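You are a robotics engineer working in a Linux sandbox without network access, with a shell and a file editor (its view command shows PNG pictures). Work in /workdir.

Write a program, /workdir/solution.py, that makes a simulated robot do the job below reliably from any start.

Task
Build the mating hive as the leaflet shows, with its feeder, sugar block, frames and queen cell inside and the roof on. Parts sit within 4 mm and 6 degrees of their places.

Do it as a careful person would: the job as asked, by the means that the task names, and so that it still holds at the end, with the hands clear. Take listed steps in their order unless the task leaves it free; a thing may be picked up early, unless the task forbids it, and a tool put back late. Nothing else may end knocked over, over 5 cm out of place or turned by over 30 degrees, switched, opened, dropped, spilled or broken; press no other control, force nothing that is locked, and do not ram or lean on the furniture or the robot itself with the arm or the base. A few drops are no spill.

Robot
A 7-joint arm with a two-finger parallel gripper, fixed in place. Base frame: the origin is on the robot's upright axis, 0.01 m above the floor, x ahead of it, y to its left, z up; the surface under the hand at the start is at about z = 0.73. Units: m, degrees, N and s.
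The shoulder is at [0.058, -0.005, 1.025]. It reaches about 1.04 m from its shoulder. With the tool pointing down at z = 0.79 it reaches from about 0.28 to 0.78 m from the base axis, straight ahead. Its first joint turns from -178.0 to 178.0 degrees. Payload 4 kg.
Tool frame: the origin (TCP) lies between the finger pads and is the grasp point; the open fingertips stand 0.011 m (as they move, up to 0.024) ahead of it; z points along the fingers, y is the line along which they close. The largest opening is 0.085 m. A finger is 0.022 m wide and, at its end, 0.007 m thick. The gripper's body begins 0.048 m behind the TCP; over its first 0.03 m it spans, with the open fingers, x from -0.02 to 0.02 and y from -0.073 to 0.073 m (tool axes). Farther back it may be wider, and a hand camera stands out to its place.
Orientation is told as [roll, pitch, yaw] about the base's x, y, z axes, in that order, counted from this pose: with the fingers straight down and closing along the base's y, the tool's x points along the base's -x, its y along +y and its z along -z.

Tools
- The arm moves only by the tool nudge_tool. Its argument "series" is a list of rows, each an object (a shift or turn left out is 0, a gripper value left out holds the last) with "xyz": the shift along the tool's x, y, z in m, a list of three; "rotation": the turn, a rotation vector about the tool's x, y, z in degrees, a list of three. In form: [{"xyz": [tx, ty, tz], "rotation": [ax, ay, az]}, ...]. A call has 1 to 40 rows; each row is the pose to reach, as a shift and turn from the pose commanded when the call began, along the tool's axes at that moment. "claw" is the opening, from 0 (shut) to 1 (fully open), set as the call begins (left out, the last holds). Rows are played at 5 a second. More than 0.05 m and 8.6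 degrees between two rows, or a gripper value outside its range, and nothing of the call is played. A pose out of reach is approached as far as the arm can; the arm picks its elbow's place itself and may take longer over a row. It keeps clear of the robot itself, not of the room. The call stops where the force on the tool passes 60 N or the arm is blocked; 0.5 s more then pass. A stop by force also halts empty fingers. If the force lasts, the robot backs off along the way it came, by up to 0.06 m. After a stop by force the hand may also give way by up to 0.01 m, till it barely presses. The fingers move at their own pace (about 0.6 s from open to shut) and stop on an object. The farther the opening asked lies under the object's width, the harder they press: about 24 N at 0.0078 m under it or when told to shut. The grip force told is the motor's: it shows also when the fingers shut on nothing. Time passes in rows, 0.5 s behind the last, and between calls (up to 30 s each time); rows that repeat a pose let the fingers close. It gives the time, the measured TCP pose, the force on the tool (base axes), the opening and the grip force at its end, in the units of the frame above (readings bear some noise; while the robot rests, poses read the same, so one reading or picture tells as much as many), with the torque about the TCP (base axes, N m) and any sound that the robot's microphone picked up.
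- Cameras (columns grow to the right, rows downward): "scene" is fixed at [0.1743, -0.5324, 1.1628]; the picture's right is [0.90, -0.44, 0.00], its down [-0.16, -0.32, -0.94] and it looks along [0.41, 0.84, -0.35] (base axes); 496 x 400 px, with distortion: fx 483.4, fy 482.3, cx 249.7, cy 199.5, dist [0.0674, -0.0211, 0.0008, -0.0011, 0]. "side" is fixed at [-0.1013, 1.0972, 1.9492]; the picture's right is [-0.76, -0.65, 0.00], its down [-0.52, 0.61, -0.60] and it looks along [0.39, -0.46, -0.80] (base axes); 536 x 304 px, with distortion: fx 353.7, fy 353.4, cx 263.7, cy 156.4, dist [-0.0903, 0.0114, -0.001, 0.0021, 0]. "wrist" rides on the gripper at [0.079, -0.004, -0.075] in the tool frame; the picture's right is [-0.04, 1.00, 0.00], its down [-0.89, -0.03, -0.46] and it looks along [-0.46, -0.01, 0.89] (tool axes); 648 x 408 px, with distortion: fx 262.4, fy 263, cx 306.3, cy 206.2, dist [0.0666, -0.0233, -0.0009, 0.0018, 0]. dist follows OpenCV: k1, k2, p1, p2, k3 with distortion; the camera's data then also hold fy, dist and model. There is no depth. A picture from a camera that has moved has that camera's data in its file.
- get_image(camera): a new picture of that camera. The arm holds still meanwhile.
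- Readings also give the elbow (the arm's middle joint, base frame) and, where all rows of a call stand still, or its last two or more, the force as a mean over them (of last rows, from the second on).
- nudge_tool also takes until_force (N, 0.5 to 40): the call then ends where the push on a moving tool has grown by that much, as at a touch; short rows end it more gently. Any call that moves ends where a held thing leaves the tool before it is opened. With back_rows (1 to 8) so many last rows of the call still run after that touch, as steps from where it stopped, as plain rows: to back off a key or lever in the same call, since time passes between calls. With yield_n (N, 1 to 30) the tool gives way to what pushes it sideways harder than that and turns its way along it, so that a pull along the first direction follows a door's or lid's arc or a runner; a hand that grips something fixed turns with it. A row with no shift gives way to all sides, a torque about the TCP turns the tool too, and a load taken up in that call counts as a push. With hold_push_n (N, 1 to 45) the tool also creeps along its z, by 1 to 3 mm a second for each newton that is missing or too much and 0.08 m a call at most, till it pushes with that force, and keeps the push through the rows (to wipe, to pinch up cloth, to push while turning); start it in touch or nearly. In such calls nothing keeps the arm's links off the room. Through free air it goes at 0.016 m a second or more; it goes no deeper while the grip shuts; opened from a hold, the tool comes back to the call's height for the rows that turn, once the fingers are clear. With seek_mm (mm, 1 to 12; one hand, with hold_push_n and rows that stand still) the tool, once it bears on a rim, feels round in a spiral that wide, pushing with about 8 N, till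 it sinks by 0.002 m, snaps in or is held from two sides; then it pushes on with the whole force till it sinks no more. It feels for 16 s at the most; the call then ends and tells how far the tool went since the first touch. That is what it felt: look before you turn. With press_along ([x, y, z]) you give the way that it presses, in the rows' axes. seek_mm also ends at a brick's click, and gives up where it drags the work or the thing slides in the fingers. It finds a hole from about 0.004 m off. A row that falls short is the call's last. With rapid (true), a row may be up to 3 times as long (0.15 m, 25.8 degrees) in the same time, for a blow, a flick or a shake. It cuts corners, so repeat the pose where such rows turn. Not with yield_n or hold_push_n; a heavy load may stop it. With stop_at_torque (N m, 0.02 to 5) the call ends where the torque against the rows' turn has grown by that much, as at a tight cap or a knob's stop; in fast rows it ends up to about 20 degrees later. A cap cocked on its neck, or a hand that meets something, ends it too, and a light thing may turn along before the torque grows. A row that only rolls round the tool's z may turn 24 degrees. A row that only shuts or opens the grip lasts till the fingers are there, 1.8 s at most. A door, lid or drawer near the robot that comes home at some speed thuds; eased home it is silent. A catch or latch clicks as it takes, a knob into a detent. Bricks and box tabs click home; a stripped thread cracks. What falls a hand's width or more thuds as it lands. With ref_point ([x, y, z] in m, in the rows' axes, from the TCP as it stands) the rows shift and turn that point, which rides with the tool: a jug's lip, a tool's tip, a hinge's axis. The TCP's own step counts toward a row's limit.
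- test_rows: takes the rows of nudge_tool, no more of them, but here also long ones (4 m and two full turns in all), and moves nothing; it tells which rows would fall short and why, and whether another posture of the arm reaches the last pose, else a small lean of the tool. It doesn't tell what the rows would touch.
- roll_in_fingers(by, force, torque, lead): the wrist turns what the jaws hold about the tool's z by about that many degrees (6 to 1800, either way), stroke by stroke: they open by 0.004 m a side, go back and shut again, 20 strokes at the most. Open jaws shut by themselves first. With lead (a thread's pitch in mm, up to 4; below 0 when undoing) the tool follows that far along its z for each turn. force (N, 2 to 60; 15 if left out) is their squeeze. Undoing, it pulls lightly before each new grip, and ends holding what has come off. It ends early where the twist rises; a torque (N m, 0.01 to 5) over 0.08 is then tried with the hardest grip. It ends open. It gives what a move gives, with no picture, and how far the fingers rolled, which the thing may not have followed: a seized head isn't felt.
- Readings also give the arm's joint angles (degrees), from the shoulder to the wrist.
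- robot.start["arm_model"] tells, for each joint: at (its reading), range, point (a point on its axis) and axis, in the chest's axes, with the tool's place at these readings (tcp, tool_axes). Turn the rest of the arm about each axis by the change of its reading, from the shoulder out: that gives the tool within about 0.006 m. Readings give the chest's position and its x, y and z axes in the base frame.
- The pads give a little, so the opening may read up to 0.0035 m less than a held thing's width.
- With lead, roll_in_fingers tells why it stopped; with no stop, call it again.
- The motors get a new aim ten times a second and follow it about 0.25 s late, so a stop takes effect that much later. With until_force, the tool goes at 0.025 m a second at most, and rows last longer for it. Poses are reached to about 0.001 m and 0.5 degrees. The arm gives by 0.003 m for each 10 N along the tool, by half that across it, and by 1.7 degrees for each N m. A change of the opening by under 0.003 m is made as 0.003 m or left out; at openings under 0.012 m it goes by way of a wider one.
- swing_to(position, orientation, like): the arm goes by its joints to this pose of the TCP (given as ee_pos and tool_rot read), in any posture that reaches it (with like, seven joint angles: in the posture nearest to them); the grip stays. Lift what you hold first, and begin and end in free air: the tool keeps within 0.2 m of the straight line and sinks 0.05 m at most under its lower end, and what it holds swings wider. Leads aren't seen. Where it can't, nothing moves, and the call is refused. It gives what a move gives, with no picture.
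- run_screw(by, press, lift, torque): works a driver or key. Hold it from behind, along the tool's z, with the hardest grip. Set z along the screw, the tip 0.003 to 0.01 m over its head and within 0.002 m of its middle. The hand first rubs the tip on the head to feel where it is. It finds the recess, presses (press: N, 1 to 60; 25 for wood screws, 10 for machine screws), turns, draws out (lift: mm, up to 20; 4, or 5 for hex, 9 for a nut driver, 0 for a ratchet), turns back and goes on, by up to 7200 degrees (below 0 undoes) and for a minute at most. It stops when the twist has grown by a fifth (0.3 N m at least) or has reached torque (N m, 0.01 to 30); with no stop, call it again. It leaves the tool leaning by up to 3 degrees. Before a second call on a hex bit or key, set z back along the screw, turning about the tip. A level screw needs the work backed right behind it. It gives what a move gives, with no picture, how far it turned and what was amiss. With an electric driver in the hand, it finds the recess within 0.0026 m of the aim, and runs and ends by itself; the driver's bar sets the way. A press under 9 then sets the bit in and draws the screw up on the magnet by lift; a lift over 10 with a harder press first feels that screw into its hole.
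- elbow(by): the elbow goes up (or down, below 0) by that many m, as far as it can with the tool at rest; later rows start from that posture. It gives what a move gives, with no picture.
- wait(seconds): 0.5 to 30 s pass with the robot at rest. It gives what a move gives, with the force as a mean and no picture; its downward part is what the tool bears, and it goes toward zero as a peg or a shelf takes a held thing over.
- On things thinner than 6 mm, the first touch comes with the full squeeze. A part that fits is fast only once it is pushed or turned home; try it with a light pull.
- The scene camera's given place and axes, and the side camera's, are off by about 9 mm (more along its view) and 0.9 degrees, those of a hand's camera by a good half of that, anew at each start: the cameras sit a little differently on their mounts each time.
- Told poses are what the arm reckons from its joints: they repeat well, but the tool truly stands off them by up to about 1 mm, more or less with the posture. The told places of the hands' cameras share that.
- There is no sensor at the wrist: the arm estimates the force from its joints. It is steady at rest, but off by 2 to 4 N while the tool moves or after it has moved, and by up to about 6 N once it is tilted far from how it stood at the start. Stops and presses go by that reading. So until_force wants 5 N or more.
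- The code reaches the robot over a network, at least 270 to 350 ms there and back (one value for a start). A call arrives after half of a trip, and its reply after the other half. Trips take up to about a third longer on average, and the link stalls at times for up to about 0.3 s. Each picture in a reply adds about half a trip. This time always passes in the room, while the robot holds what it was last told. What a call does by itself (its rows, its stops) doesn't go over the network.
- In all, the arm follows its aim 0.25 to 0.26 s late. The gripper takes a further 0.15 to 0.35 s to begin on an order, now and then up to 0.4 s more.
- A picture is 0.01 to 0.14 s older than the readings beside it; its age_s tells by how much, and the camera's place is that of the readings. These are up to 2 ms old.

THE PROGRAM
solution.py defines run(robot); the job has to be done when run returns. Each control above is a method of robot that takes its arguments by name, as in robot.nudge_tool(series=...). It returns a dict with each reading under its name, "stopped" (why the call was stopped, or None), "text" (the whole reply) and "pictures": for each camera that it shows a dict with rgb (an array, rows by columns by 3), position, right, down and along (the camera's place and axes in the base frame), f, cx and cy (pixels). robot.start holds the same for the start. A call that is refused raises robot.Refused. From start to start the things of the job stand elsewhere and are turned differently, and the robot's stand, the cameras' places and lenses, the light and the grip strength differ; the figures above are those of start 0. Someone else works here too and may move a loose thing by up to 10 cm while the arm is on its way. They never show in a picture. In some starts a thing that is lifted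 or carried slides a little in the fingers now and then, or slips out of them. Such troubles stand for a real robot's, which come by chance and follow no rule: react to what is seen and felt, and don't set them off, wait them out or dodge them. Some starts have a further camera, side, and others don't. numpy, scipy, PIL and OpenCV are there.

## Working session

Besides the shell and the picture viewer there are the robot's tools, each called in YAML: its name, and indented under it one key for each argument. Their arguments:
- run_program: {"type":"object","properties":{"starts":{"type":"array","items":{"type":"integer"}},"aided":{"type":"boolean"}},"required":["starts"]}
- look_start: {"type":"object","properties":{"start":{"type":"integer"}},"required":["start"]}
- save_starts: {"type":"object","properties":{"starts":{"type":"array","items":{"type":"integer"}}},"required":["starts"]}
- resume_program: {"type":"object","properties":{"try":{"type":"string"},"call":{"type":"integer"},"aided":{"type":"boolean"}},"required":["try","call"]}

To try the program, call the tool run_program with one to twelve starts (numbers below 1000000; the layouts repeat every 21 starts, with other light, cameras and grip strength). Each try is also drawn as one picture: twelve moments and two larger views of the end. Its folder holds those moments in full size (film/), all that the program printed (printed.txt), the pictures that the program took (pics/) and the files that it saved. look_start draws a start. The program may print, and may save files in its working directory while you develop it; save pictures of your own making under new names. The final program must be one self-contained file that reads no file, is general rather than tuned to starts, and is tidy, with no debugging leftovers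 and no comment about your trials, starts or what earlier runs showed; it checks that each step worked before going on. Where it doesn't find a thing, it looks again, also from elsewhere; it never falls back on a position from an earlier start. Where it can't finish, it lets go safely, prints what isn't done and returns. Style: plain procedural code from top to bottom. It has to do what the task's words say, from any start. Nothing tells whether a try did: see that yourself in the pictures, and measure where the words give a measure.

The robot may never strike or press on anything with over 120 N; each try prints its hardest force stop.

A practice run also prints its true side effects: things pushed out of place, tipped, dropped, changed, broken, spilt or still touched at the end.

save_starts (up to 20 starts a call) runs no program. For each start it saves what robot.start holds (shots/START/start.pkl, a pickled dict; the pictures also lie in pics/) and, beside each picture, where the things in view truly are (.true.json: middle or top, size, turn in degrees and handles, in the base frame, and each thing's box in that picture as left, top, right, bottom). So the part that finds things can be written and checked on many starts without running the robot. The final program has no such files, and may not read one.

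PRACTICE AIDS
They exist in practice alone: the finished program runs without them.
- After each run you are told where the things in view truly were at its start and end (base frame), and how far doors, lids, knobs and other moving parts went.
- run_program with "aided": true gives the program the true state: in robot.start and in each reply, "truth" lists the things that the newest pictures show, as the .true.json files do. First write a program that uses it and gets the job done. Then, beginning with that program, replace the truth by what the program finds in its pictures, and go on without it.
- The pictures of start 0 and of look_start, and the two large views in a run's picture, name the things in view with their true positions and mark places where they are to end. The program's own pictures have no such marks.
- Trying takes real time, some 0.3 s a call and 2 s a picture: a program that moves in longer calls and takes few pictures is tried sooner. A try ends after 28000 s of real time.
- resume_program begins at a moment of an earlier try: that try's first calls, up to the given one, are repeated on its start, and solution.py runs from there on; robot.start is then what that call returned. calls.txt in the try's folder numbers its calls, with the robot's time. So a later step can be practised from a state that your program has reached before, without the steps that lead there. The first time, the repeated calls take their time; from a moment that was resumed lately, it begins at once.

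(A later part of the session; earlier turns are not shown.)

```bash
cd /workdir && cat src/c_vision*
```

```text
# ---------------------------------------------------------------- edges of the shapes

OUTLINES = {}


def block_edges(b):
    """Points along a block's edges, one to a row: point, direction, both faces' normals, rounding."""
    rows, axes, half, side = [], np.eye(3), b["half"], -1 if b["hole"] else 1
    for along in range(2 if b["hole"] else 3):
        i, j = [k for k in range(3) if k != along]
        rounding, cut = (b["corner"], b["rim"]) if along == 2 else (b["rim"], b["corner"])
        count = int(2 * (half[along] - cut) / (3 * MM))
        for t, p, q in grid((np.arange(count) + 0.5) / max(count, 1) * 2 - 1, [1, -1], [1, -1]):
            point = axes[along] * t * (half[along] - cut) + p * half[i] * axes[i] + q * half[j] * axes[j]
            rows.append(np.r_[point, axes[along], side * p * axes[i], q * axes[j], rounding])
    count = int(b["corner"] * np.pi / 2 / (1.5 * MM))
    for t, q in grid((np.arange(4 * count * (count > 1)) + 0.5) / max(count, 1) * np.pi / 2, [1, -1]):
        out = np.array([np.cos(t), np.sin(t), 0])
        point = np.sign(out) * (half - b["corner"]) + out * b["corner"] + q * half[2] * UP
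        rows.append(np.r_[point, np.cross(UP, out), side * out, q * UP, b["rim"]])
    rows = np.array(rows)
    rows[:, :3] += b["middle"]
    return rows[rows[:, 11] > 0] if b["hole"] else rows


def inside(shape, points):
    hit = np.zeros(len(points), bool)
    for b in solid(shape):
        out, corner = np.abs(points - b["middle"]) - b["half"], b["corner"] * (b["corner"] > 2 * MM)
        hit |= (out < 1e-9).all(1) & (size(np.maximum(out[:, :2] + corner, 0)) <= corner + 1e-9)
    return hit


def outline(kind):
    if kind not in OUTLINES:
        OUTLINES[kind] = shape_edges(SHAPES[kind])
    return OUTLINES[kind]


def shape_edges(shape):
    """The edges of a whole shape: the outer ones, and the inner ones where one block stands on another."""
    parts = [block_edges(b) for b in shape]
    owner = np.repeat(np.arange(len(shape)), [len(p) for p in parts])
    point, along, a, b, rounding = np.split(np.concatenate(parts), [3, 6, 9, 12], axis=1)
    both, beside, beyond = (inside(shape, point + 0.1 * MM * way) for way in (a + b, a - b, b - a))
    hole = np.array([s["hole"] for s in shape])[owner]
    inner = both & beyond & ~beside & ~hole
    keep = inner | hole | ~(both | beside | beyond)
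    b[inner], rounding[inner] = -b[inner], 0
    colour = np.array([s["colour"] or "" for s in shape])[owner]
    edges = dict(point=point, along=along, a=a, b=b, rounding=rounding, inner=inner, colour=colour)
    return {name: values[keep] for name, values in edges.items()}


def top_edges(edges, T):
    """Which edges bound a coloured face that looks up, and the way out of that face at each."""
    a, b = edges["a"] @ T[:3, :3].T, edges["b"] @ T[:3, :3].T
    top = (np.maximum(a[:, 2], b[:, 2]) > 0.4) & ~edges["inner"] & (edges["colour"] != "")
    return top, np.where(a[:, 2:] > b[:, 2:], b, a)


def hidden(shape, T, eye, points):
    """Which of these points a shape at pose T hides from the eye."""
    eye, points, hit = put(inv(T), eye), put(inv(T), points), np.zeros(len(points), bool)
    slope = 1 / (eye - points + 1e-12)
    for b in solid(shape):
        half = b["half"] - 0.3 * (b["rim"] + b["corner"] * (1 - UP))
        first, second = (b["middle"] - half - points) * slope, (b["middle"] + half - points) * slope
        enter, leave = np.minimum(first, second).max(1), np.maximum(first, second).min(1)
        hit |= (enter < leave) & (leave > 0) & (enter < 1)
    return hit


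# ---------------------------------------------------------------- edges in a picture

WAYS = 12
COLOURS = {  # ranges of hue, saturation and value
    "wood": (10, 62, 0.08, 0.68, 0.24, 1), "brown": (8, 55, 0.25, 0.8, 0.07, 0.75),
    "brick": (-5, 40, 0.25, 0.78, 0.18, 0.75), "orange": (10, 43, 0.5, 1, 0.3, 1),
    "yellow": (36, 70, 0.35, 1, 0.5, 1), "green": (90, 165, 0.14, 1, 0.12, 1),
    "blue": (195, 245, 0.22, 1, 0.2, 1), "red": (-20, 17, 0.5, 1, 0.25, 1),
    "white": (-60, 300, 0, 0.25, 0.5, 1), "grey": (-60, 300, 0, 0.25, 0.25, 0.9)}


def camera_pose(shot):
    axes = np.array([shot["right"], shot["down"], shot["along"]], float).T
    return pose(shot["position"], Rotation.from_matrix(axes).as_matrix())


def picture_edges(image, valid):
    """Edge points to a fraction of a pixel, with the angle of each one's normal."""
    smooth = cv2.GaussianBlur(image, (0, 0), 0.6)
    dx, dy = (cv2.Scharr(smooth, cv2.CV_32F, k, 1 - k) / 32 for k in (1, 0))
    xx, yy, xy = dot(dx, dx), dot(dy, dy), dot(dx, dy)
    strength = np.sqrt((xx + yy + np.hypot(xx - yy, 2 * xy)) / 2)
    cosine, sine = (cv2.GaussianBlur(m, (0, 0), 1.0) for m in (xx - yy, 2 * xy))
    least = np.maximum(0.2 * cv2.dilate(strength, np.ones((5, 5))),
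                       np.maximum(2.5 + 0.02 * smooth.mean(2), 2.5 * np.percentile(strength, 30)))
    v, u = np.nonzero(valid & (strength > least))
    du = (cosine[v, u] > 0).astype(int)
    before, here, after = (strength[v + k * (1 - du), u + k * du] for k in (-1, 0, 1))
    shift = 0.5 * (before - after) / np.minimum(before - 2 * here + after, -1e-6)
    peak = (here >= before) & (here > after)
    return (np.c_[u + shift * du, v + shift * (1 - du)][peak],
            np.arctan2(sine[v, u], cosine[v, u])[peak] / 2 % np.pi)


def colour_maps(image):
    hsv = cv2.cvtColor(np.clip(image / 255, 0, 1), cv2.COLOR_RGB2HSV)
    hsv[..., 0] = (hsv[..., 0] + 60) % 360 - 60
    return {name: cv2.inRange(hsv, limits[::2], limits[1::2]) > 0 for name, limits in COLOURS.items()}


def edge_keys(pixels, angles):
    return np.c_[pixels, 2 * np.cos(2 * angles), 2 * np.sin(2 * angles)]


def make_view(shot, width):
    """A picture of the hand's camera without its distortion, with its edges and the distances to them."""
    rows, columns = shot["rgb"].shape[:2]
    lens = np.array([[shot["f"], 0, shot["cx"] - 0.5], [0, shot.get("fy", shot["f"]), shot["cy"] - 0.5], [0, 0, 1]])
    maps = cv2.initUndistortRectifyMap(lens, np.array(shot.get("dist", [0] * 5), float), None, lens,
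                                       (columns, rows), cv2.CV_32FC1)
    image = cv2.remap(shot["rgb"].astype(np.float32), *maps, cv2.INTER_CUBIC, borderMode=cv2.BORDER_REPLICATE)
    valid = cv2.erode(cv2.remap(np.ones((rows, columns), np.uint8), *maps, cv2.INTER_NEAREST),
                      np.ones((7, 7)), borderValue=0) > 0
    pixels, angles = picture_edges(image, valid)
    distance = np.empty((WAYS, rows, columns), np.uint8)
    for k in range(WAYS):
        u, v = np.rint(pixels[np.cos(2 * (angles - np.pi * k / WAYS)) > np.cos(1.8 * np.pi / WAYS)]).astype(int).T
        free = np.ones((rows, columns), np.uint8)
        free[v, u] = 0
        distance[k] = np.minimum(8 * cv2.distanceTransform(free, cv2.DIST_L2, 5), 255)
    return dict(told=camera_pose(shot), width=width, lens=lens, valid=valid, pixels=pixels, angles=angles,
                tree=cKDTree(edge_keys(pixels, angles)), distance=distance, colours=colour_maps(image))


def eye_of(view):
    return view["told"] @ NOW["eye fix"]


def tool_of(view):
    return view["told"] @ inv(NOW["mount"])


def project(view, points):
    seen = put(inv(eye_of(view)), points) @ view["lens"].T
    return seen[:, :2] / np.maximum(seen[:, 2:], 1e-6)


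def look_up(image, pixels):
    """The values of an image at these pixels, 0 outside it."""
    u, v = np.rint(np.clip(pixels, -1, 1e4)).astype(int).T
    rows, columns = image.shape
    return image[v % rows, u % columns] * ((u >= 0) & (u < columns) & (v >= 0) & (v < rows))


# ---------------------------------------------------------------- fitting a shape to pictures

def sight(view, kind, T, others):
    """The edge points of a thing at pose T that this view should show, and how they move with the pose."""
    edges, eye = outline(kind), eye_of(view)
    a, b, along = (edges[name] @ T[:3, :3].T for name in ("a", "b", "along"))
    core = put(T, edges["point"]) - edges["rounding"] * (a + b)
    toward = unit(eye[:3, 3] - core)
    facing = np.c_[dot(a, toward), dot(b, toward)]
    border = facing.prod(1) < 0
    out = unit(np.cross(along, toward))
    out = np.where(border[:, None], out * np.sign(dot(out, a + b))[:, None], unit(a + b))
    points = core + edges["rounding"] * out
    pixels = project(view, points)
    shown = np.where(edges["inner"], facing.min(1), facing.max(1)) > 0
    shown &= (border | (edges["rounding"][:, 0] < 1.8 * MM)) & (size(np.cross(along, toward)) > 0.15)
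    index = np.flatnonzero(shown & look_up(view["valid"], pixels) & (dot(toward, eye[:3, 2]) < -0.2))
    blockers = [(hand_shape(view["width"])[:-3], tool_of(view)), (SHAPES[kind], T)]
    blockers += [(SHAPES[o["kind"]], tool_of(view) @ o["grip"] if o is NOW["held"] else o["pose"]) for o in others]
    for shape, place in blockers:
        index = index[~hidden(shape, place, eye[:3, 3], points[index] + 0.3 * MM * out[index])]
    points, pixels = points[index], pixels[index]
    rates = np.stack([project(view, points + 1e-5 * e) - pixels for e in np.eye(3)], -1) / 1e-5
    tangent = dot(rates, along[index, None])
    normal = unit(tangent) @ [[0, 1], [-1, 0]]
    weight = np.where(border, 1.0, np.where(edges["inner"], 0.3, 0.5))[index] * np.minimum(size(tangent) / 1500, 1)
    top, outward = top_edges(edges, T)
    within = project(view, points - (edges["rounding"][index] + 2.2 * MM) * outward[index])
    colour = np.where(top, edges["colour"], "")[index]
    paint = {name: look_up(view["colours"][name], within[colour == name]) for name in set(colour) - {""}}
    return dict(view=view, index=index, points=points, pixels=pixels, normal=normal, weight=weight,
                angle=np.arctan2(normal[:, 1], normal[:, 0]) % np.pi,
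                rates=np.concatenate([rates, np.cross((points - T[:3, 3])[:, None], rates)], -1),
                paint=paint)


def best_step(sights, spans):
    """Of all steps within ± the rows of `spans`, the one that brings most edge points onto edges."""
    counts = [21 if span.any() else 1 for span in spans]
    steps = grid(*[np.linspace(-1, 1, n) for n in counts]).astype(np.float32)
    score = -0.02 * size(steps) * sum(s["weight"].sum() for s in sights)
    for s in sights:
        every = 1 + len(s["weight"]) * len(sights) // 400
        moves = (s["rates"][::every] @ spans.T).astype(np.float32)
        blur = 8 * np.maximum(0.8, np.abs(dot(moves.swapaxes(1, 2), s["normal"][::every, None])).max(1) / 16)
        maps = s["view"]["distance"]
        u, v = (np.clip(steps @ moves[:, k].T + np.float32(s["pixels"][::every, k] + 0.5), 0,
                        maps.shape[2 - k] - 1).astype(np.int32) for k in (0, 1))
        far = maps[np.rint(s["angle"][::every] / np.pi * WAYS).astype(int) % WAYS, v, u] / np.float32(blur)
        score = score + every * (1 / (1 + far * far)) @ s["weight"][::every]
    return steps[np.argmax(score)] @ spans


def misses(s, pixels):
    """How far across each expected edge the nearest like edge lies in the picture (px)."""
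    view = s["view"]
    far, nearest = view["tree"].query(edge_keys(pixels, s["angle"]), distance_upper_bound=3.5)
    nearest = np.minimum(nearest, len(view["pixels"]) - 1)
    alike = np.isfinite(far) & (np.cos(2 * (view["angles"][nearest] - s["angle"])) > np.cos(36 * DEG))
    return np.where(alike, dot(view["pixels"][nearest] - pixels, s["normal"]), 9.0)


def crowded(s):
    """Edge points with a parallel edge so close by that the picture runs the two together."""
    i, j = cKDTree(s["pixels"]).query_pairs(6, output_type="ndarray").T
    apart = np.abs(dot(s["pixels"][i] - s["pixels"][j], s["normal"][i]))
    close = (np.abs(dot(s["normal"][i], s["normal"][j])) > 0.997) & (apart > 0.4) & (apart < 2.6)
    return np.isin(np.arange(len(s["pixels"])), np.r_[i[close], j[close]])


def fit(views, kind, T, others, spans, doubt):
    """The pose near T at which a thing agrees best with the views.

    `spans` holds the three steps within which it is sought, `doubt` the covariance of T's error."""
    first, trust = T, np.linalg.inv(doubt)
    for scale in (1.0, 0.3):
        T = nudged(T, best_step([sight(view, kind, T, others) for view in views], spans * scale))
    for limits in ((1.6, 1.2, 1.2), (1.0, 0.7, 0.7, 0.7)):
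        sights, seen_at = [sight(view, kind, T, others) for view in views], T
        weights = [s["weight"] * np.where(crowded(s), 0.1, 1) for s in sights]
        for limit in limits:
            knowledge, pull, agreed, sharp = trust.copy(), trust @ gap(T, first), 0.0, 0.0
            for s, weight in zip(sights, weights):
                miss = misses(s, project(s["view"], put(T @ inv(seen_at), s["points"])))
                rates = dot(s["rates"].swapaxes(1, 2), s["normal"][:, None])
                weight = 2 * weight / (1 + (miss / limit) ** 2) ** 2 * (miss < 9)
                knowledge += rates.T @ (rates * weight[:, None])
                pull += rates.T @ (weight * miss)
                agreed += s["weight"] @ (np.abs(miss) < 1.0)
                sharp += s["weight"] @ (1 / (1 + 4 * miss ** 2))
            T = nudged(T, np.linalg.solve(knowledge, pull))
    expected = sum(s["weight"].sum() for s in sights)
    paint = [np.concatenate([s["paint"].get(name, []) for s in sights]) for name in COLOURS]
    right, asked = (sum(count(hits) / (len(hits) + 30) for hits in paint) for count in (np.sum, len))
    return dict(pose=T, doubt=np.linalg.inv(knowledge), support=agreed / (expected + 1), expected=expected,
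                sharp=sharp / (expected + 1), paint=(right + 0.03) / (asked + 0.03))


def spread(shift, height, tilt, turn):
    return np.diag(np.square([shift, shift, height, tilt * DEG, tilt * DEG, turn * DEG]))


def level_spans(kind, within):
    """Steps of a thing over the table that move none of its points much farther than `within`."""
    radius = size(outline(kind)["point"][:, :2]).max()
    return np.diag([within, within, 0, 0, 0, min(within / radius, 12 * DEG) * (kind not in ROUND)])[[0, 1, 5]]


def hand_eye(views, results, T):
    """The true mount of the camera, from the fits of one upright thing near T to several views.

    Also gives the thing's pose and how badly the fits disagree."""
    seen = [inv(eye_of(view)) @ r["pose"] for view, r in zip(views, results)]
    trust = [np.linalg.cholesky(np.linalg.inv(4 * r["doubt"] + spread(0.3 * MM, 0.3 * MM, 0.05, 0.05))).T
             for r in results]

    def poses(x):
        return nudged(NOW["eye fix"], x[:6]), upright(T[:3, 3] + x[6:9], yaw_of(T) + x[9])

    def errors(x):
        fix, place = poses(x)
        return np.concatenate([weights @ gap(place, view["told"] @ fix @ C) for view, C, weights in zip(views, seen, trust)]
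                              + [gap(np.eye(4), fix) / np.repeat([6 * MM, 0.8 * DEG], 3)])

    x = np.zeros(10)
    for _ in range(3):
        left = errors(x)
        x += np.linalg.lstsq(np.array([left - errors(x + 1e-5 * e) for e in np.eye(10)]).T / 1e-5, left, rcond=None)[0]
    return *poses(x), np.sqrt(np.mean(errors(x) ** 2))


# ---------------------------------------------------------------- searching a picture for a shape

CELL = 3 * MM
HEADINGS = 24


def on_level(view, pixels, z):
    """Where the rays through these pixels meet the level plane at height z."""
    eye = eye_of(view)
    rays = np.c_[pixels, np.ones(len(pixels))] @ np.linalg.inv(view["lens"]).T @ eye[:3, :3].T
    return eye[:3, 3] + rays * ((z - eye[2, 3]) / np.minimum(rays[:, 2], -1e-3))[:, None]


def level_edges(view, colour, z, origin, count):
    """Maps of the plane at height z, one for each heading: how near a border of this colour faces that way."""
    maps = np.zeros((HEADINGS, count, count), np.uint16)
    normal = np.c_[np.cos(view["angles"]), np.sin(view["angles"])]
    for side in (1, -1):
        ours = look_up(view["colours"][colour], view["pixels"] - 1.8 * side * normal)
        pixels, out = view["pixels"][ours], side * normal[ours]
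        points = on_level(view, pixels, z)
        along = on_level(view, pixels + out @ [[0, 1], [-1, 0]], z) - points
        heading = (np.arctan2(along[:, 1], along[:, 0]) / (2 * np.pi) + 0.25) * HEADINGS
        cells = np.rint((points[:, :2] - origin) / CELL)
        keep = ((cells >= 0) & (cells < count)).all(1)
        for offset in (0, 1):
            maps[(np.floor(heading[keep]).astype(int) + offset) % HEADINGS, *cells[keep].astype(int).T] = 1
    return np.array([m + cv2.dilate(m, np.ones((3, 3))) + cv2.dilate(m, np.ones((5, 5))) for m in maps])


def search(views, kind, rest, within, count):
    """The likeliest poses of a thing that lies like `rest`, with any yaw and within a square around it."""
    edges = outline(kind)
    top, outward = top_edges(edges, rest)
    index = np.flatnonzero(top & (np.abs(edges["along"] @ rest[2, :3]) < 0.1))
    index = index[~hidden(SHAPES[kind], rest, rest[:3, 3] + 50 * UP, put(rest, edges["point"][index]) + MM * UP)]
    index = index[::1 + len(index) // 110]
    points, heading = edges["point"][index] @ rest[:3, :3].T, np.arctan2(outward[index, 1], outward[index, 0])
    radius = size(points[:, :2]).max()
    half, rim = int(within / CELL), int(radius / CELL) + 2
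    levels = [(colour, round(z / CELL) * CELL) for colour, z in zip(edges["colour"][index], points[:, 2])]
    maps = {level: sum(level_edges(view, level[0], rest[2, 3] + level[1], rest[:2, 3] - (half + rim) * CELL,
                                   2 * (half + rim) + 1) for view in views) for level in set(levels)}
    turns = symmetries(kind, rest)
    yaws = np.arange(0, 2 * np.pi / turns, min(1.5 * CELL / radius, 12 * DEG))
    best = np.zeros((2, 2 * half + 1, 2 * half + 1), np.uint16)
    best_yaw = np.zeros(best.shape)
    for yaw in yaws:
        cells = np.rint(points @ spin([0, 0, yaw]).T / CELL).astype(int) + rim
        ways = np.rint((heading + yaw) / (2 * np.pi) * HEADINGS).astype(int) % HEADINGS
        score = np.zeros(best.shape[1:], np.uint16)
        for level, way, (i, j, _) in zip(levels, ways, cells):
            score += maps[level][way][i:i + len(score), j:j + len(score)]
        side = int(yaw >= np.pi)
        best_yaw[side][score > best[side]] = yaw
        np.maximum(best[side], score, out=best[side])
    found, apart = [], max(5, rim // 5)
    for _ in range(count):
        side, i, j = np.unravel_index(np.argmax(best), best.shape)
        step = np.array([(i - half) * CELL, (j - half) * CELL, 0, 0, 0, best_yaw[side, i, j]])
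        found.append((best[side, i, j] / (3 * len(index)), nudged(rest, step)))
        best[side, max(i - apart, 0):i + apart + 1, max(j - apart, 0):j + apart + 1] = 0
    return found


def symmetries(kind, T):
    """In how many yaws a thing that lies like T looks the same."""
    if kind in ROUND:
        return 36 if T[2, 2] > 0.9 else 1
    return 2 if kind not in ONE_WAY and T[2, 2] > 0.9 else 1
```

```bash
cd /workdir && cat src/d_motion* src/f_look*
```

```text
# ---------------------------------------------------------------- what is known

NOW = {}  # the arm, the camera's mount, the table's height, the thing in the hand
THINGS = []  # each with its kind and pose; "seat" in the floor's axes once built in, "grip" in the tool's while held


class Trouble(Exception):
    """A step didn't work out."""


def all_of(kind):
    return [thing for thing in THINGS if thing["kind"] == kind]


def all_but(*some):
    return [thing for thing in THINGS if not any(thing is one for one in some)]


def boxes_of(things):
    """The boxes that the hand has to keep clear of: the table and these things."""
    rows = [boxes([slab(3000, 3000, -50, 0)], pose(UP * NOW["table"]))]
    for thing in things:
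        rows.append(boxes(SHAPES[thing["kind"]], thing["pose"]))
        if thing["kind"] == "leaflet":
            rows[-1][:, 3:6] += 0.012
    return np.concatenate(rows)


def moved_boxes(rows, T):
    return np.c_[put(T, rows[:, :3]), rows[:, 3:6], (rows[:, 6:].reshape(-1, 3) @ T[:3, :3].T).reshape(-1, 9)]


def carried(width, kind=None, grip=None):
    """The boxes of the hand and of what it holds, in the tool's axes."""
    return np.concatenate([boxes(hand_shape(width), np.eye(4))] + ([boxes(SHAPES[kind], grip)] if kind else []))


def load():
    held = NOW["held"]
    return carried(NOW["width"], held["kind"], held["grip"]) if held else carried(NOW["width"])


def room_along(way, rows, obstacles):
    return min(clearance(moved_boxes(rows, T), obstacles) for T in way)


# ---------------------------------------------------------------- ways of the arm

SHOULDER = np.array([0.06, 0.0, 1.025])
UPPER_ARM, FOREARM, HAND = 0.4208, 0.3143, 0.3095
FULL_OPENING = 0.085
HEADROOM = 0.025


def posture(T):
    """With the elbow up: the distance from shoulder to wrist, the wrist's bend and roll, and the elbow's sway."""
    fingers = T[..., :3, 2]
    reach = T[..., :3, 3] - HAND * fingers - SHOULDER
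    stretch, ahead, aside = size(reach), unit(reach), unit(np.cross(UP, reach))
    level = np.clip((stretch ** 2 + FOREARM ** 2 - UPPER_ARM ** 2) / (2 * stretch * FOREARM), -1, 1)[..., None]
    forearm = ahead * level + np.cross(aside, ahead) * np.sqrt(1 - level ** 2)
    under = np.cross(aside, forearm)
    straight = np.maximum(0.3 - dot(fingers, under), 0)
    hinge = np.cross(forearm, fingers + straight[..., None] * under)
    return (stretch, np.arccos(np.clip(dot(forearm, fingers), -1, 1)),
            np.arctan2(dot(hinge, T[..., :3, 0]), -dot(hinge, T[..., :3, 1])),
            straight * (0.5 + 2 * np.abs(dot(fingers, aside))))


def strain(T):
    """0 where the arm is at ease with this tool pose, above 1 where it can't take it."""
    stretch, bend, roll, sway = posture(T)
    return np.max([sway, (stretch - 0.68) / 0.042, (0.42 - stretch) / 0.1, (bend / DEG - 100) / 16,
                   (np.abs(roll) / DEG - 135) / 33], axis=0)


def polar(T):
    """A tool pose as bearing, radius, height, lean (about two axes) and roll; at roll 0 the camera is outward."""
    out = T[:2, 3] - SHOULDER[:2]
    bearing = np.arctan2(out[1], out[0])
    axes = spin([0, 0, -bearing]) @ T[:3, :3]
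    lean = unit(np.cross(axes[:, 2], UP)) * np.arccos(np.clip(-axes[2, 2], -1, 1))
    roll = yaw_of(spin(-lean) @ axes @ FINGERS_DOWN) % (2 * np.pi) - np.pi
    return np.r_[bearing, size(out), T[2, 3], lean[:2], roll]


def from_polar(bearing, radius, height, sway=0.0, lean=0.0, roll=0.0):
    return pose([SHOULDER[0] + radius * np.cos(bearing), SHOULDER[1] + radius * np.sin(bearing), height],
                spin([0, 0, bearing]) @ spin([sway, lean, 0]) @ spin([0, 0, roll + np.pi]) @ FINGERS_DOWN)


def eased(T):
    """T, leaning in or out about the TCP by as little as the arm needs to take it."""
    if strain(T) < 0.95:
        return T
    angles, across = np.arange(-50, 51), unit(np.cross(UP, T[:3, 3] - SHOULDER))
    options = np.tile(T, (len(angles), 1, 1))
    options[:, :3, :3] = Rotation.from_rotvec(np.outer(angles * DEG, across)).as_matrix() @ T[:3, :3]
    return options[np.argmin(np.abs(angles) + 1000 * np.maximum(strain(options) - 0.95, 0))]


def depth_under(T, rows):
    """How far the lowest of these boxes hangs below the height at which things are carried."""
    return NOW["skyline"] + HEADROOM - put(T, corners(rows))[:, 2].min()


def way_out(T, rows, along=UP):
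    """The way from T in a straight line to the height at which things are carried."""
    way = [T]
    while (depth := depth_under(way[-1], rows)) > MM:
        way.append(eased(shifted(T, way[-1][:3, 3] - T[:3, 3] + along * min(depth / along[2], 0.02))))
    return way


def way_across(A, B, rows):
    """A way round the robot from A to B, above the things on the table; None if there is none."""
    first, last, obstacles = polar(A), polar(B), boxes_of(all_but(NOW["held"]))
    height = max(first[2], last[2])
    detours = [[]] + [[np.r_[end[0], radius, height + rise, 0, 0, end[5]] for end in (first, last)]
                      for radius, rise in ((0.52, 0.0), (0.45, 0.1))]
    least = min(0.015, room_along([A, B], rows, obstacles) - 3 * MM)
    for detour in detours:
        stops, way = [first] + detour + [last], []
        for a, b in zip(stops, stops[1:]):
            count = 1 + int(np.max(np.abs(b - a) / [4 * DEG, 0.03, 0.03, 6 * DEG, 6 * DEG, 8 * DEG]))
            way += [from_polar(*between) for between in np.linspace(a, b, count + 1)[1:]]
        way = [eased(raised(T, max(depth_under(T, rows), 0))) for T in way[:-1]] + [B]
        steady = np.abs(np.diff(posture(np.array([A] + way))[2])).max() < 1
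        if steady and strain(np.array(way[:-1] or way)).max() < 1.1 and room_along(way, rows, obstacles) > least:
            return way
    return None


# ---------------------------------------------------------------- moving the arm

def note(reply):
    axes = Rotation.from_euler("xyz", reply["tool_rot"], degrees=True).as_matrix() @ FINGERS_DOWN
    NOW.update(tool=pose(reply["ee_pos"], axes), width=reply["gripper_width"], joints=reply["joint angles"],
               force=np.array(reply["wrist_force"]), stopped=reply["stopped"] or "")
    if NOW["held"]:
        NOW["held"]["pose"] = NOW["tool"] @ NOW["held"]["grip"]
    tops = [extent(t["kind"], t["pose"])[:, 2].max() for t in all_but(NOW["held"], *all_of("leaflet")) if "lost" not in t]
    NOW["skyline"] = max(tops + [NOW["table"] + 0.13])


def play(robot, poses, **options):
    """One call of the arm through these tool poses; keeps track of the pose that is commanded."""
    start = NOW["aim"]
    steps = [inv(start) @ T for T in poses]
    reply = robot.nudge_tool(series=[dict(xyz=T[:3, 3].tolist(), rotation=(turn_of(T) / DEG).tolist())
                                     for T in steps], **options)
    note(reply)
    arrived = not NOW["stopped"] and "out of reach" not in reply["text"]
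    NOW["aim"] = poses[-1] if arrived and "hold_push_n" not in options else NOW["tool"]
    if row := re.search(r"row (\d+).*row's line", NOW["stopped"]):
        A, B = ([start] + list(poses))[int(row[1]) - 1:][:2]
        way = gap(A, B)
        NOW["aim"] = shifted(A, unit(way[:3]) * dot(gap(A, NOW["tool"])[:3], unit(way[:3])))
    return arrived


def glide(robot, poses, pace=0.03, turn=6.0, **options):
    """Go through these tool poses, by `pace` metres and `turn` degrees a row at most; False if stopped."""
    poses = [NOW["aim"]] + list(poses)
    legs = [gap(A, B) for A, B in zip(poses, poses[1:])]
    marks = np.r_[0, np.cumsum([max(size(g[:3]) / pace, size(g[3:]) / DEG / turn, 1e-6) for g in legs])]
    calls = int(marks[-1] // 37) + 1
    for call in range(calls):
        length = marks[-1] / calls
        speeds = np.ones(int(np.ceil(length)))
        if pace > 0.005 and length > 2:
            speeds = np.r_[0.4, speeds[1:], 0.6, 0.25]
        rows = []
        for mark in length * (call + np.cumsum(speeds) / speeds.sum()):
            k = min(np.searchsorted(marks, mark), len(legs)) - 1
            rows.append(nudged(poses[k], legs[k] * (mark - marks[k]) / (marks[k + 1] - marks[k])))
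        if not play(robot, rows, **options):
            return False
    return True


def set_opening(robot, width):
    play(robot, [NOW["aim"]], claw=float(np.clip(width / FULL_OPENING, 0, 1)))


def move(robot, poses, **options):
    """Go through these tool poses in free air, where the pose that is measured tells the one commanded."""
    if not glide(robot, poses, **options):
        raise Trouble(NOW["stopped"] or "the arm fell short")
    miss = gap(NOW["aim"], NOW["tool"])
    NOW["aim"] = nudged(NOW["aim"], miss if size(miss[:3]) > 0.002 or size(miss[3:]) > DEG else miss / 5)


def feel(robot, poses, pace=0.004, force=8):
    """Go through these tool poses slowly; False if the hand met something."""
    return glide(robot, poses, pace, 2.0, until_force=force)


def rise(robot):
    """Go straight up to the height at which things are carried."""
    way = way_out(NOW["aim"], load())
    if len(way) > 1:
        move(robot, way[1:], pace=0.012, turn=3.0)


def travel(robot, T):
    """Go to a tool pose above the things on the table."""
    rise(robot)
    way = way_across(NOW["aim"], T, load())
    if way is None:
        raise Trouble("no free way")
    move(robot, way, pace=0.035, turn=7.5)
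    if abs(NOW["joints"][2]) > 30:
        note(robot.elbow(by=0.15))


def unwind(robot, T):
    """Take the plain posture, with the elbow up, at the tool pose T."""
    bearing, *_, roll = polar(T)
    turn = Rotation.from_matrix(T[:3, :3] @ FINGERS_DOWN).as_euler("xyz", degrees=True)
    note(robot.swing_to(position=T[:3, 3].tolist(), orientation=turn.tolist(),
                        like=[bearing / DEG, 20, 0, 85, 0, 70, -roll / DEG]))
    NOW["aim"] = NOW["tool"] if NOW["stopped"] else T


# ---------------------------------------------------------------- keeping track of the things

RESTING = spread(0.01, 0.001, 0.15, 4)
ROUGH = spread(0.01, 0.008, 1, 3)
FREE = spread(0.01, 0.01, 8, 8)


def model_of(thing):
    """The shape by which a thing is recognised, and the things that it stands for."""
    if thing["kind"] == "floor":
        return "hive", [thing] + [t for t in THINGS if "seat" in t]
    return thing["kind"], [thing]


def update_hive():
    """The hive's shape is the floor's with those of the parts built in so far."""
    SHAPES["hive"] = SHAPES["floor"] + [b for t in THINGS if "seat" in t for b in set_at(t["kind"], t["seat"][:3, 3])]
    OUTLINES.pop("hive", None)


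def relocate(thing, T):
    """Note a new pose for a thing, and for those that stand on it."""
    riders = [t for t in all_but(thing, NOW["held"]) if "seat" in t and thing["kind"] == "floor"
              or t["kind"] in GRIPS and origin_of(t)["base"] is thing]
    for rider in riders:
        rider["pose"] = T @ inv(thing["pose"]) @ rider["pose"]
    thing["pose"] = T


def measure(views, thing, T, within, doubt):
    name, group = model_of(thing)
    return fit(views, name, T, all_but(*group), level_spans(name, within), doubt)


def measure_freely(views, thing, T):
    """Fit a thing that may stand higher or lower than at T, or lean."""
    name, group = model_of(thing)
    for spans in (np.diag([0, 0, 0.012, 12 * DEG, 12 * DEG, 0])[2:5], np.eye(6)[:3] * 0.008, level_spans(name, 0.003)):
        result = fit(views, name, T, all_but(*group), spans, FREE)
        T = result["pose"]
    return result


def both_ways(thing, T):
    """T, and T turned end for end if the thing looks nearly the same that way."""
    return [T] + [T @ upright((0, 0, 0), np.pi)] * (thing["kind"] in ("side wall", "cover"))


def merit(result):
    """How well a fit bears out that the thing is there."""
    return result["support"] * (0.4 + 0.6 * result["paint"]) * result["expected"] / (result["expected"] + 8)


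def convincing(result):
    return result["expected"] > 5 and result["support"] > 0.45 and result["support"] + 0.3 * result["paint"] > 0.65


def fit_grip(view, name, T, sure, spans):
    """Fit the held part; `sure` and `spans` (mm, degrees) tell how it may shift and turn in the tool's axes."""
    tool, units = tool_of(view), np.repeat([MM, DEG], 3)
    axes = tool[:3, :3]
    lever = np.block([[axes, np.cross(axes.T, T[:3, 3] - tool[:3, 3]).T], [np.zeros((3, 3)), axes]])
    steps = np.eye(6)[[0, 2, 4]] * units * np.array(spans)[:, None]
    return fit([view], name, T, [], steps @ lever.T, lever @ np.diag((sure * units) ** 2) @ lever.T)


def learn_grip(view, T):
    """Note that the held part is at T, and just where the view shows its edges, to see later if it slides."""
    held = NOW["held"]
    s = sight(view, held["kind"], T, [])
    miss, rates = misses(s, s["pixels"]), dot(s["rates"].swapaxes(1, 2), s["normal"][:, None])[:, :3]
    edges = {name: values[s["index"]] for name, values in outline(held["kind"]).items()}
    edges["point"] = edges["point"] + (miss / dot(rates, rates))[:, None] * rates @ T[:3, :3]
    found, across = np.abs(miss) < 2.5, np.abs(s["normal"][:, 1]) > 0.8
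    copies = found * np.where(across, np.clip(found.sum() // (2 * (found & across).sum() + 1), 1, 6), 1)
    SHAPES["held"] = SHAPES[held["kind"]]
    OUTLINES["held"] = {name: np.repeat(values, copies, axis=0) for name, values in edges.items()}
    held["pose"], held["grip"] = T, inv(tool_of(view)) @ T
    held["first grip"] = held["grip"]


def measure_grip(view):
    """See how the held part sits between the fingers: as before, slid along them, or turned between the pads."""
    held, tool = NOW["held"], tool_of(view)
    T = tool @ held["first grip"]
    results = [fit_grip(view, "held", T, [0.3, 0.5, 0.3, 0.2, 0.1, 0.25], [0, 0, 0]),
               fit_grip(view, "held", shifted(T, 0.006 * tool[:3, 2]), [0.5, 0.5, 5, 0.2, 0.3, 0.25], [0, 8, 0]),
               fit_grip(view, "held", shifted(T, 0.003 * tool[:3, 2]), [1.5, 0.5, 5, 0.2, 4, 0.25], [3, 10, 16])]
    best = np.argmax([r["sharp"] - doubt for r, doubt in zip(results, (0, 0.07, 0.14))])
    held["grip"] = inv(tool) @ results[best]["pose"]
    held["pose"] = NOW["tool"] @ held["grip"]
    trace("grip", results, best)
    if best:
        held["first grip"] = held["grip"]


def look(robot):
    NOW["view"] = make_view(robot.get_image(camera="wrist")["pictures"]["wrist"], NOW["width"])
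    if NOW["held"]:
        measure_grip(NOW["view"])
    return NOW["view"]


def blur_from(T, thing):
    """How unsure a thing's position would be after a look from the tool pose T."""
    name, group = model_of(thing)
    s = sight(dict(NOW["view"], told=T @ NOW["mount"], width=NOW["width"]), name, thing["pose"], all_but(*group))
    rates = dot(s["rates"].swapaxes(1, 2), s["normal"][:, None])
    doubt = np.linalg.inv(rates.T @ (rates * 0.1 * s["weight"][:, None]) + np.linalg.inv(spread(0.01, 0.001, 0.2, 3)))
    return np.sqrt(doubt[0, 0] + doubt[1, 1] + doubt[5, 5] * 0.01 * (name not in ROUND))


def lookouts(thing, T):
    """Tool poses near T from which the camera sees a thing well, the best first."""
    rows, obstacles = load(), boxes_of(all_but(NOW["held"]))
    offsets = [np.zeros(3)] + [spin([0, 0, k * np.pi / 4]) @ [far, 0, up] for k in range(8)
                               for far, up in ((0.06, 0.0), (0.13, 0.03), (0.22, 0.05))]
    options = [(eased(shifted(T, offset)), size(offset)) for offset in offsets]
    options = [(blur_from(P, thing) * (1 + 4 * far), P) for P, far in options if strain(P) < 1
               and depth_under(P, rows) < 0.012 and room_along([P], rows, obstacles) > 0.015]
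    return [P for _, P in sorted(options, key=lambda option: option[0])]


def near(A, B, shift, turn=360):
    step = gap(A, B)
    return size(step[:3]) < shift and size(step[3:]) < turn * DEG


def confirm(robot, thing, T):
    """Look at a thing from near the tool pose T, and seek it if it isn't there; False if it had moved."""
    before, shown = thing["pose"], False
    for lookout in lookouts(thing, T)[:2]:
        travel(robot, lookout)
        views = [look(robot)]
        results = [measure(views, thing, guess, 0.008, RESTING) for guess in both_ways(thing, before)]
        if merit(results[0]) < 0.7 and thing["kind"] != "floor":
            results += sweep(views, thing, [before], 0.12, RESTING)
        result = max(results, key=lambda r: merit(r) + 0.03 * (r is results[0]))
        trace("confirm", thing, result)
        shown = shown or result["expected"] > 40
        if convincing(result):
            relocate(thing, result["pose"])
            break
    else:
        if shown or not NOW["held"]:
            seek(robot, thing)
    return near(before, thing["pose"], 0.012, 360 if symmetries(thing["kind"], thing["pose"]) > 2 else 10)


def track(view, thing):
    """Correct a thing's pose a little by a close view; False if the view shows that it isn't there."""
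    result = measure([view], thing, thing["pose"], 0.002, spread(0.0015, 0.0007, 0.12, 0.8))
    trace("track", thing, result)
    if convincing(result):
        relocate(thing, result["pose"])
    return result["expected"] < 30 or result["support"] > 0.3


def guide_offset(view, kind):
    """How far the parts that take up this kind of part stand off their own places."""
    offsets = [np.zeros(3)]
    for guide in all_of(GUIDES.get(kind)):
        result = measure([view], guide, guide["pose"], 0.001, spread(0.0006, 0.0003, 0.05, 0.3))
        trace("guide", guide, result)
        if convincing(result):
            offsets.append(gap(guide["pose"], result["pose"])[:3] * [1, 1, 0])
    return np.mean(offsets[1:] or offsets, axis=0)
```

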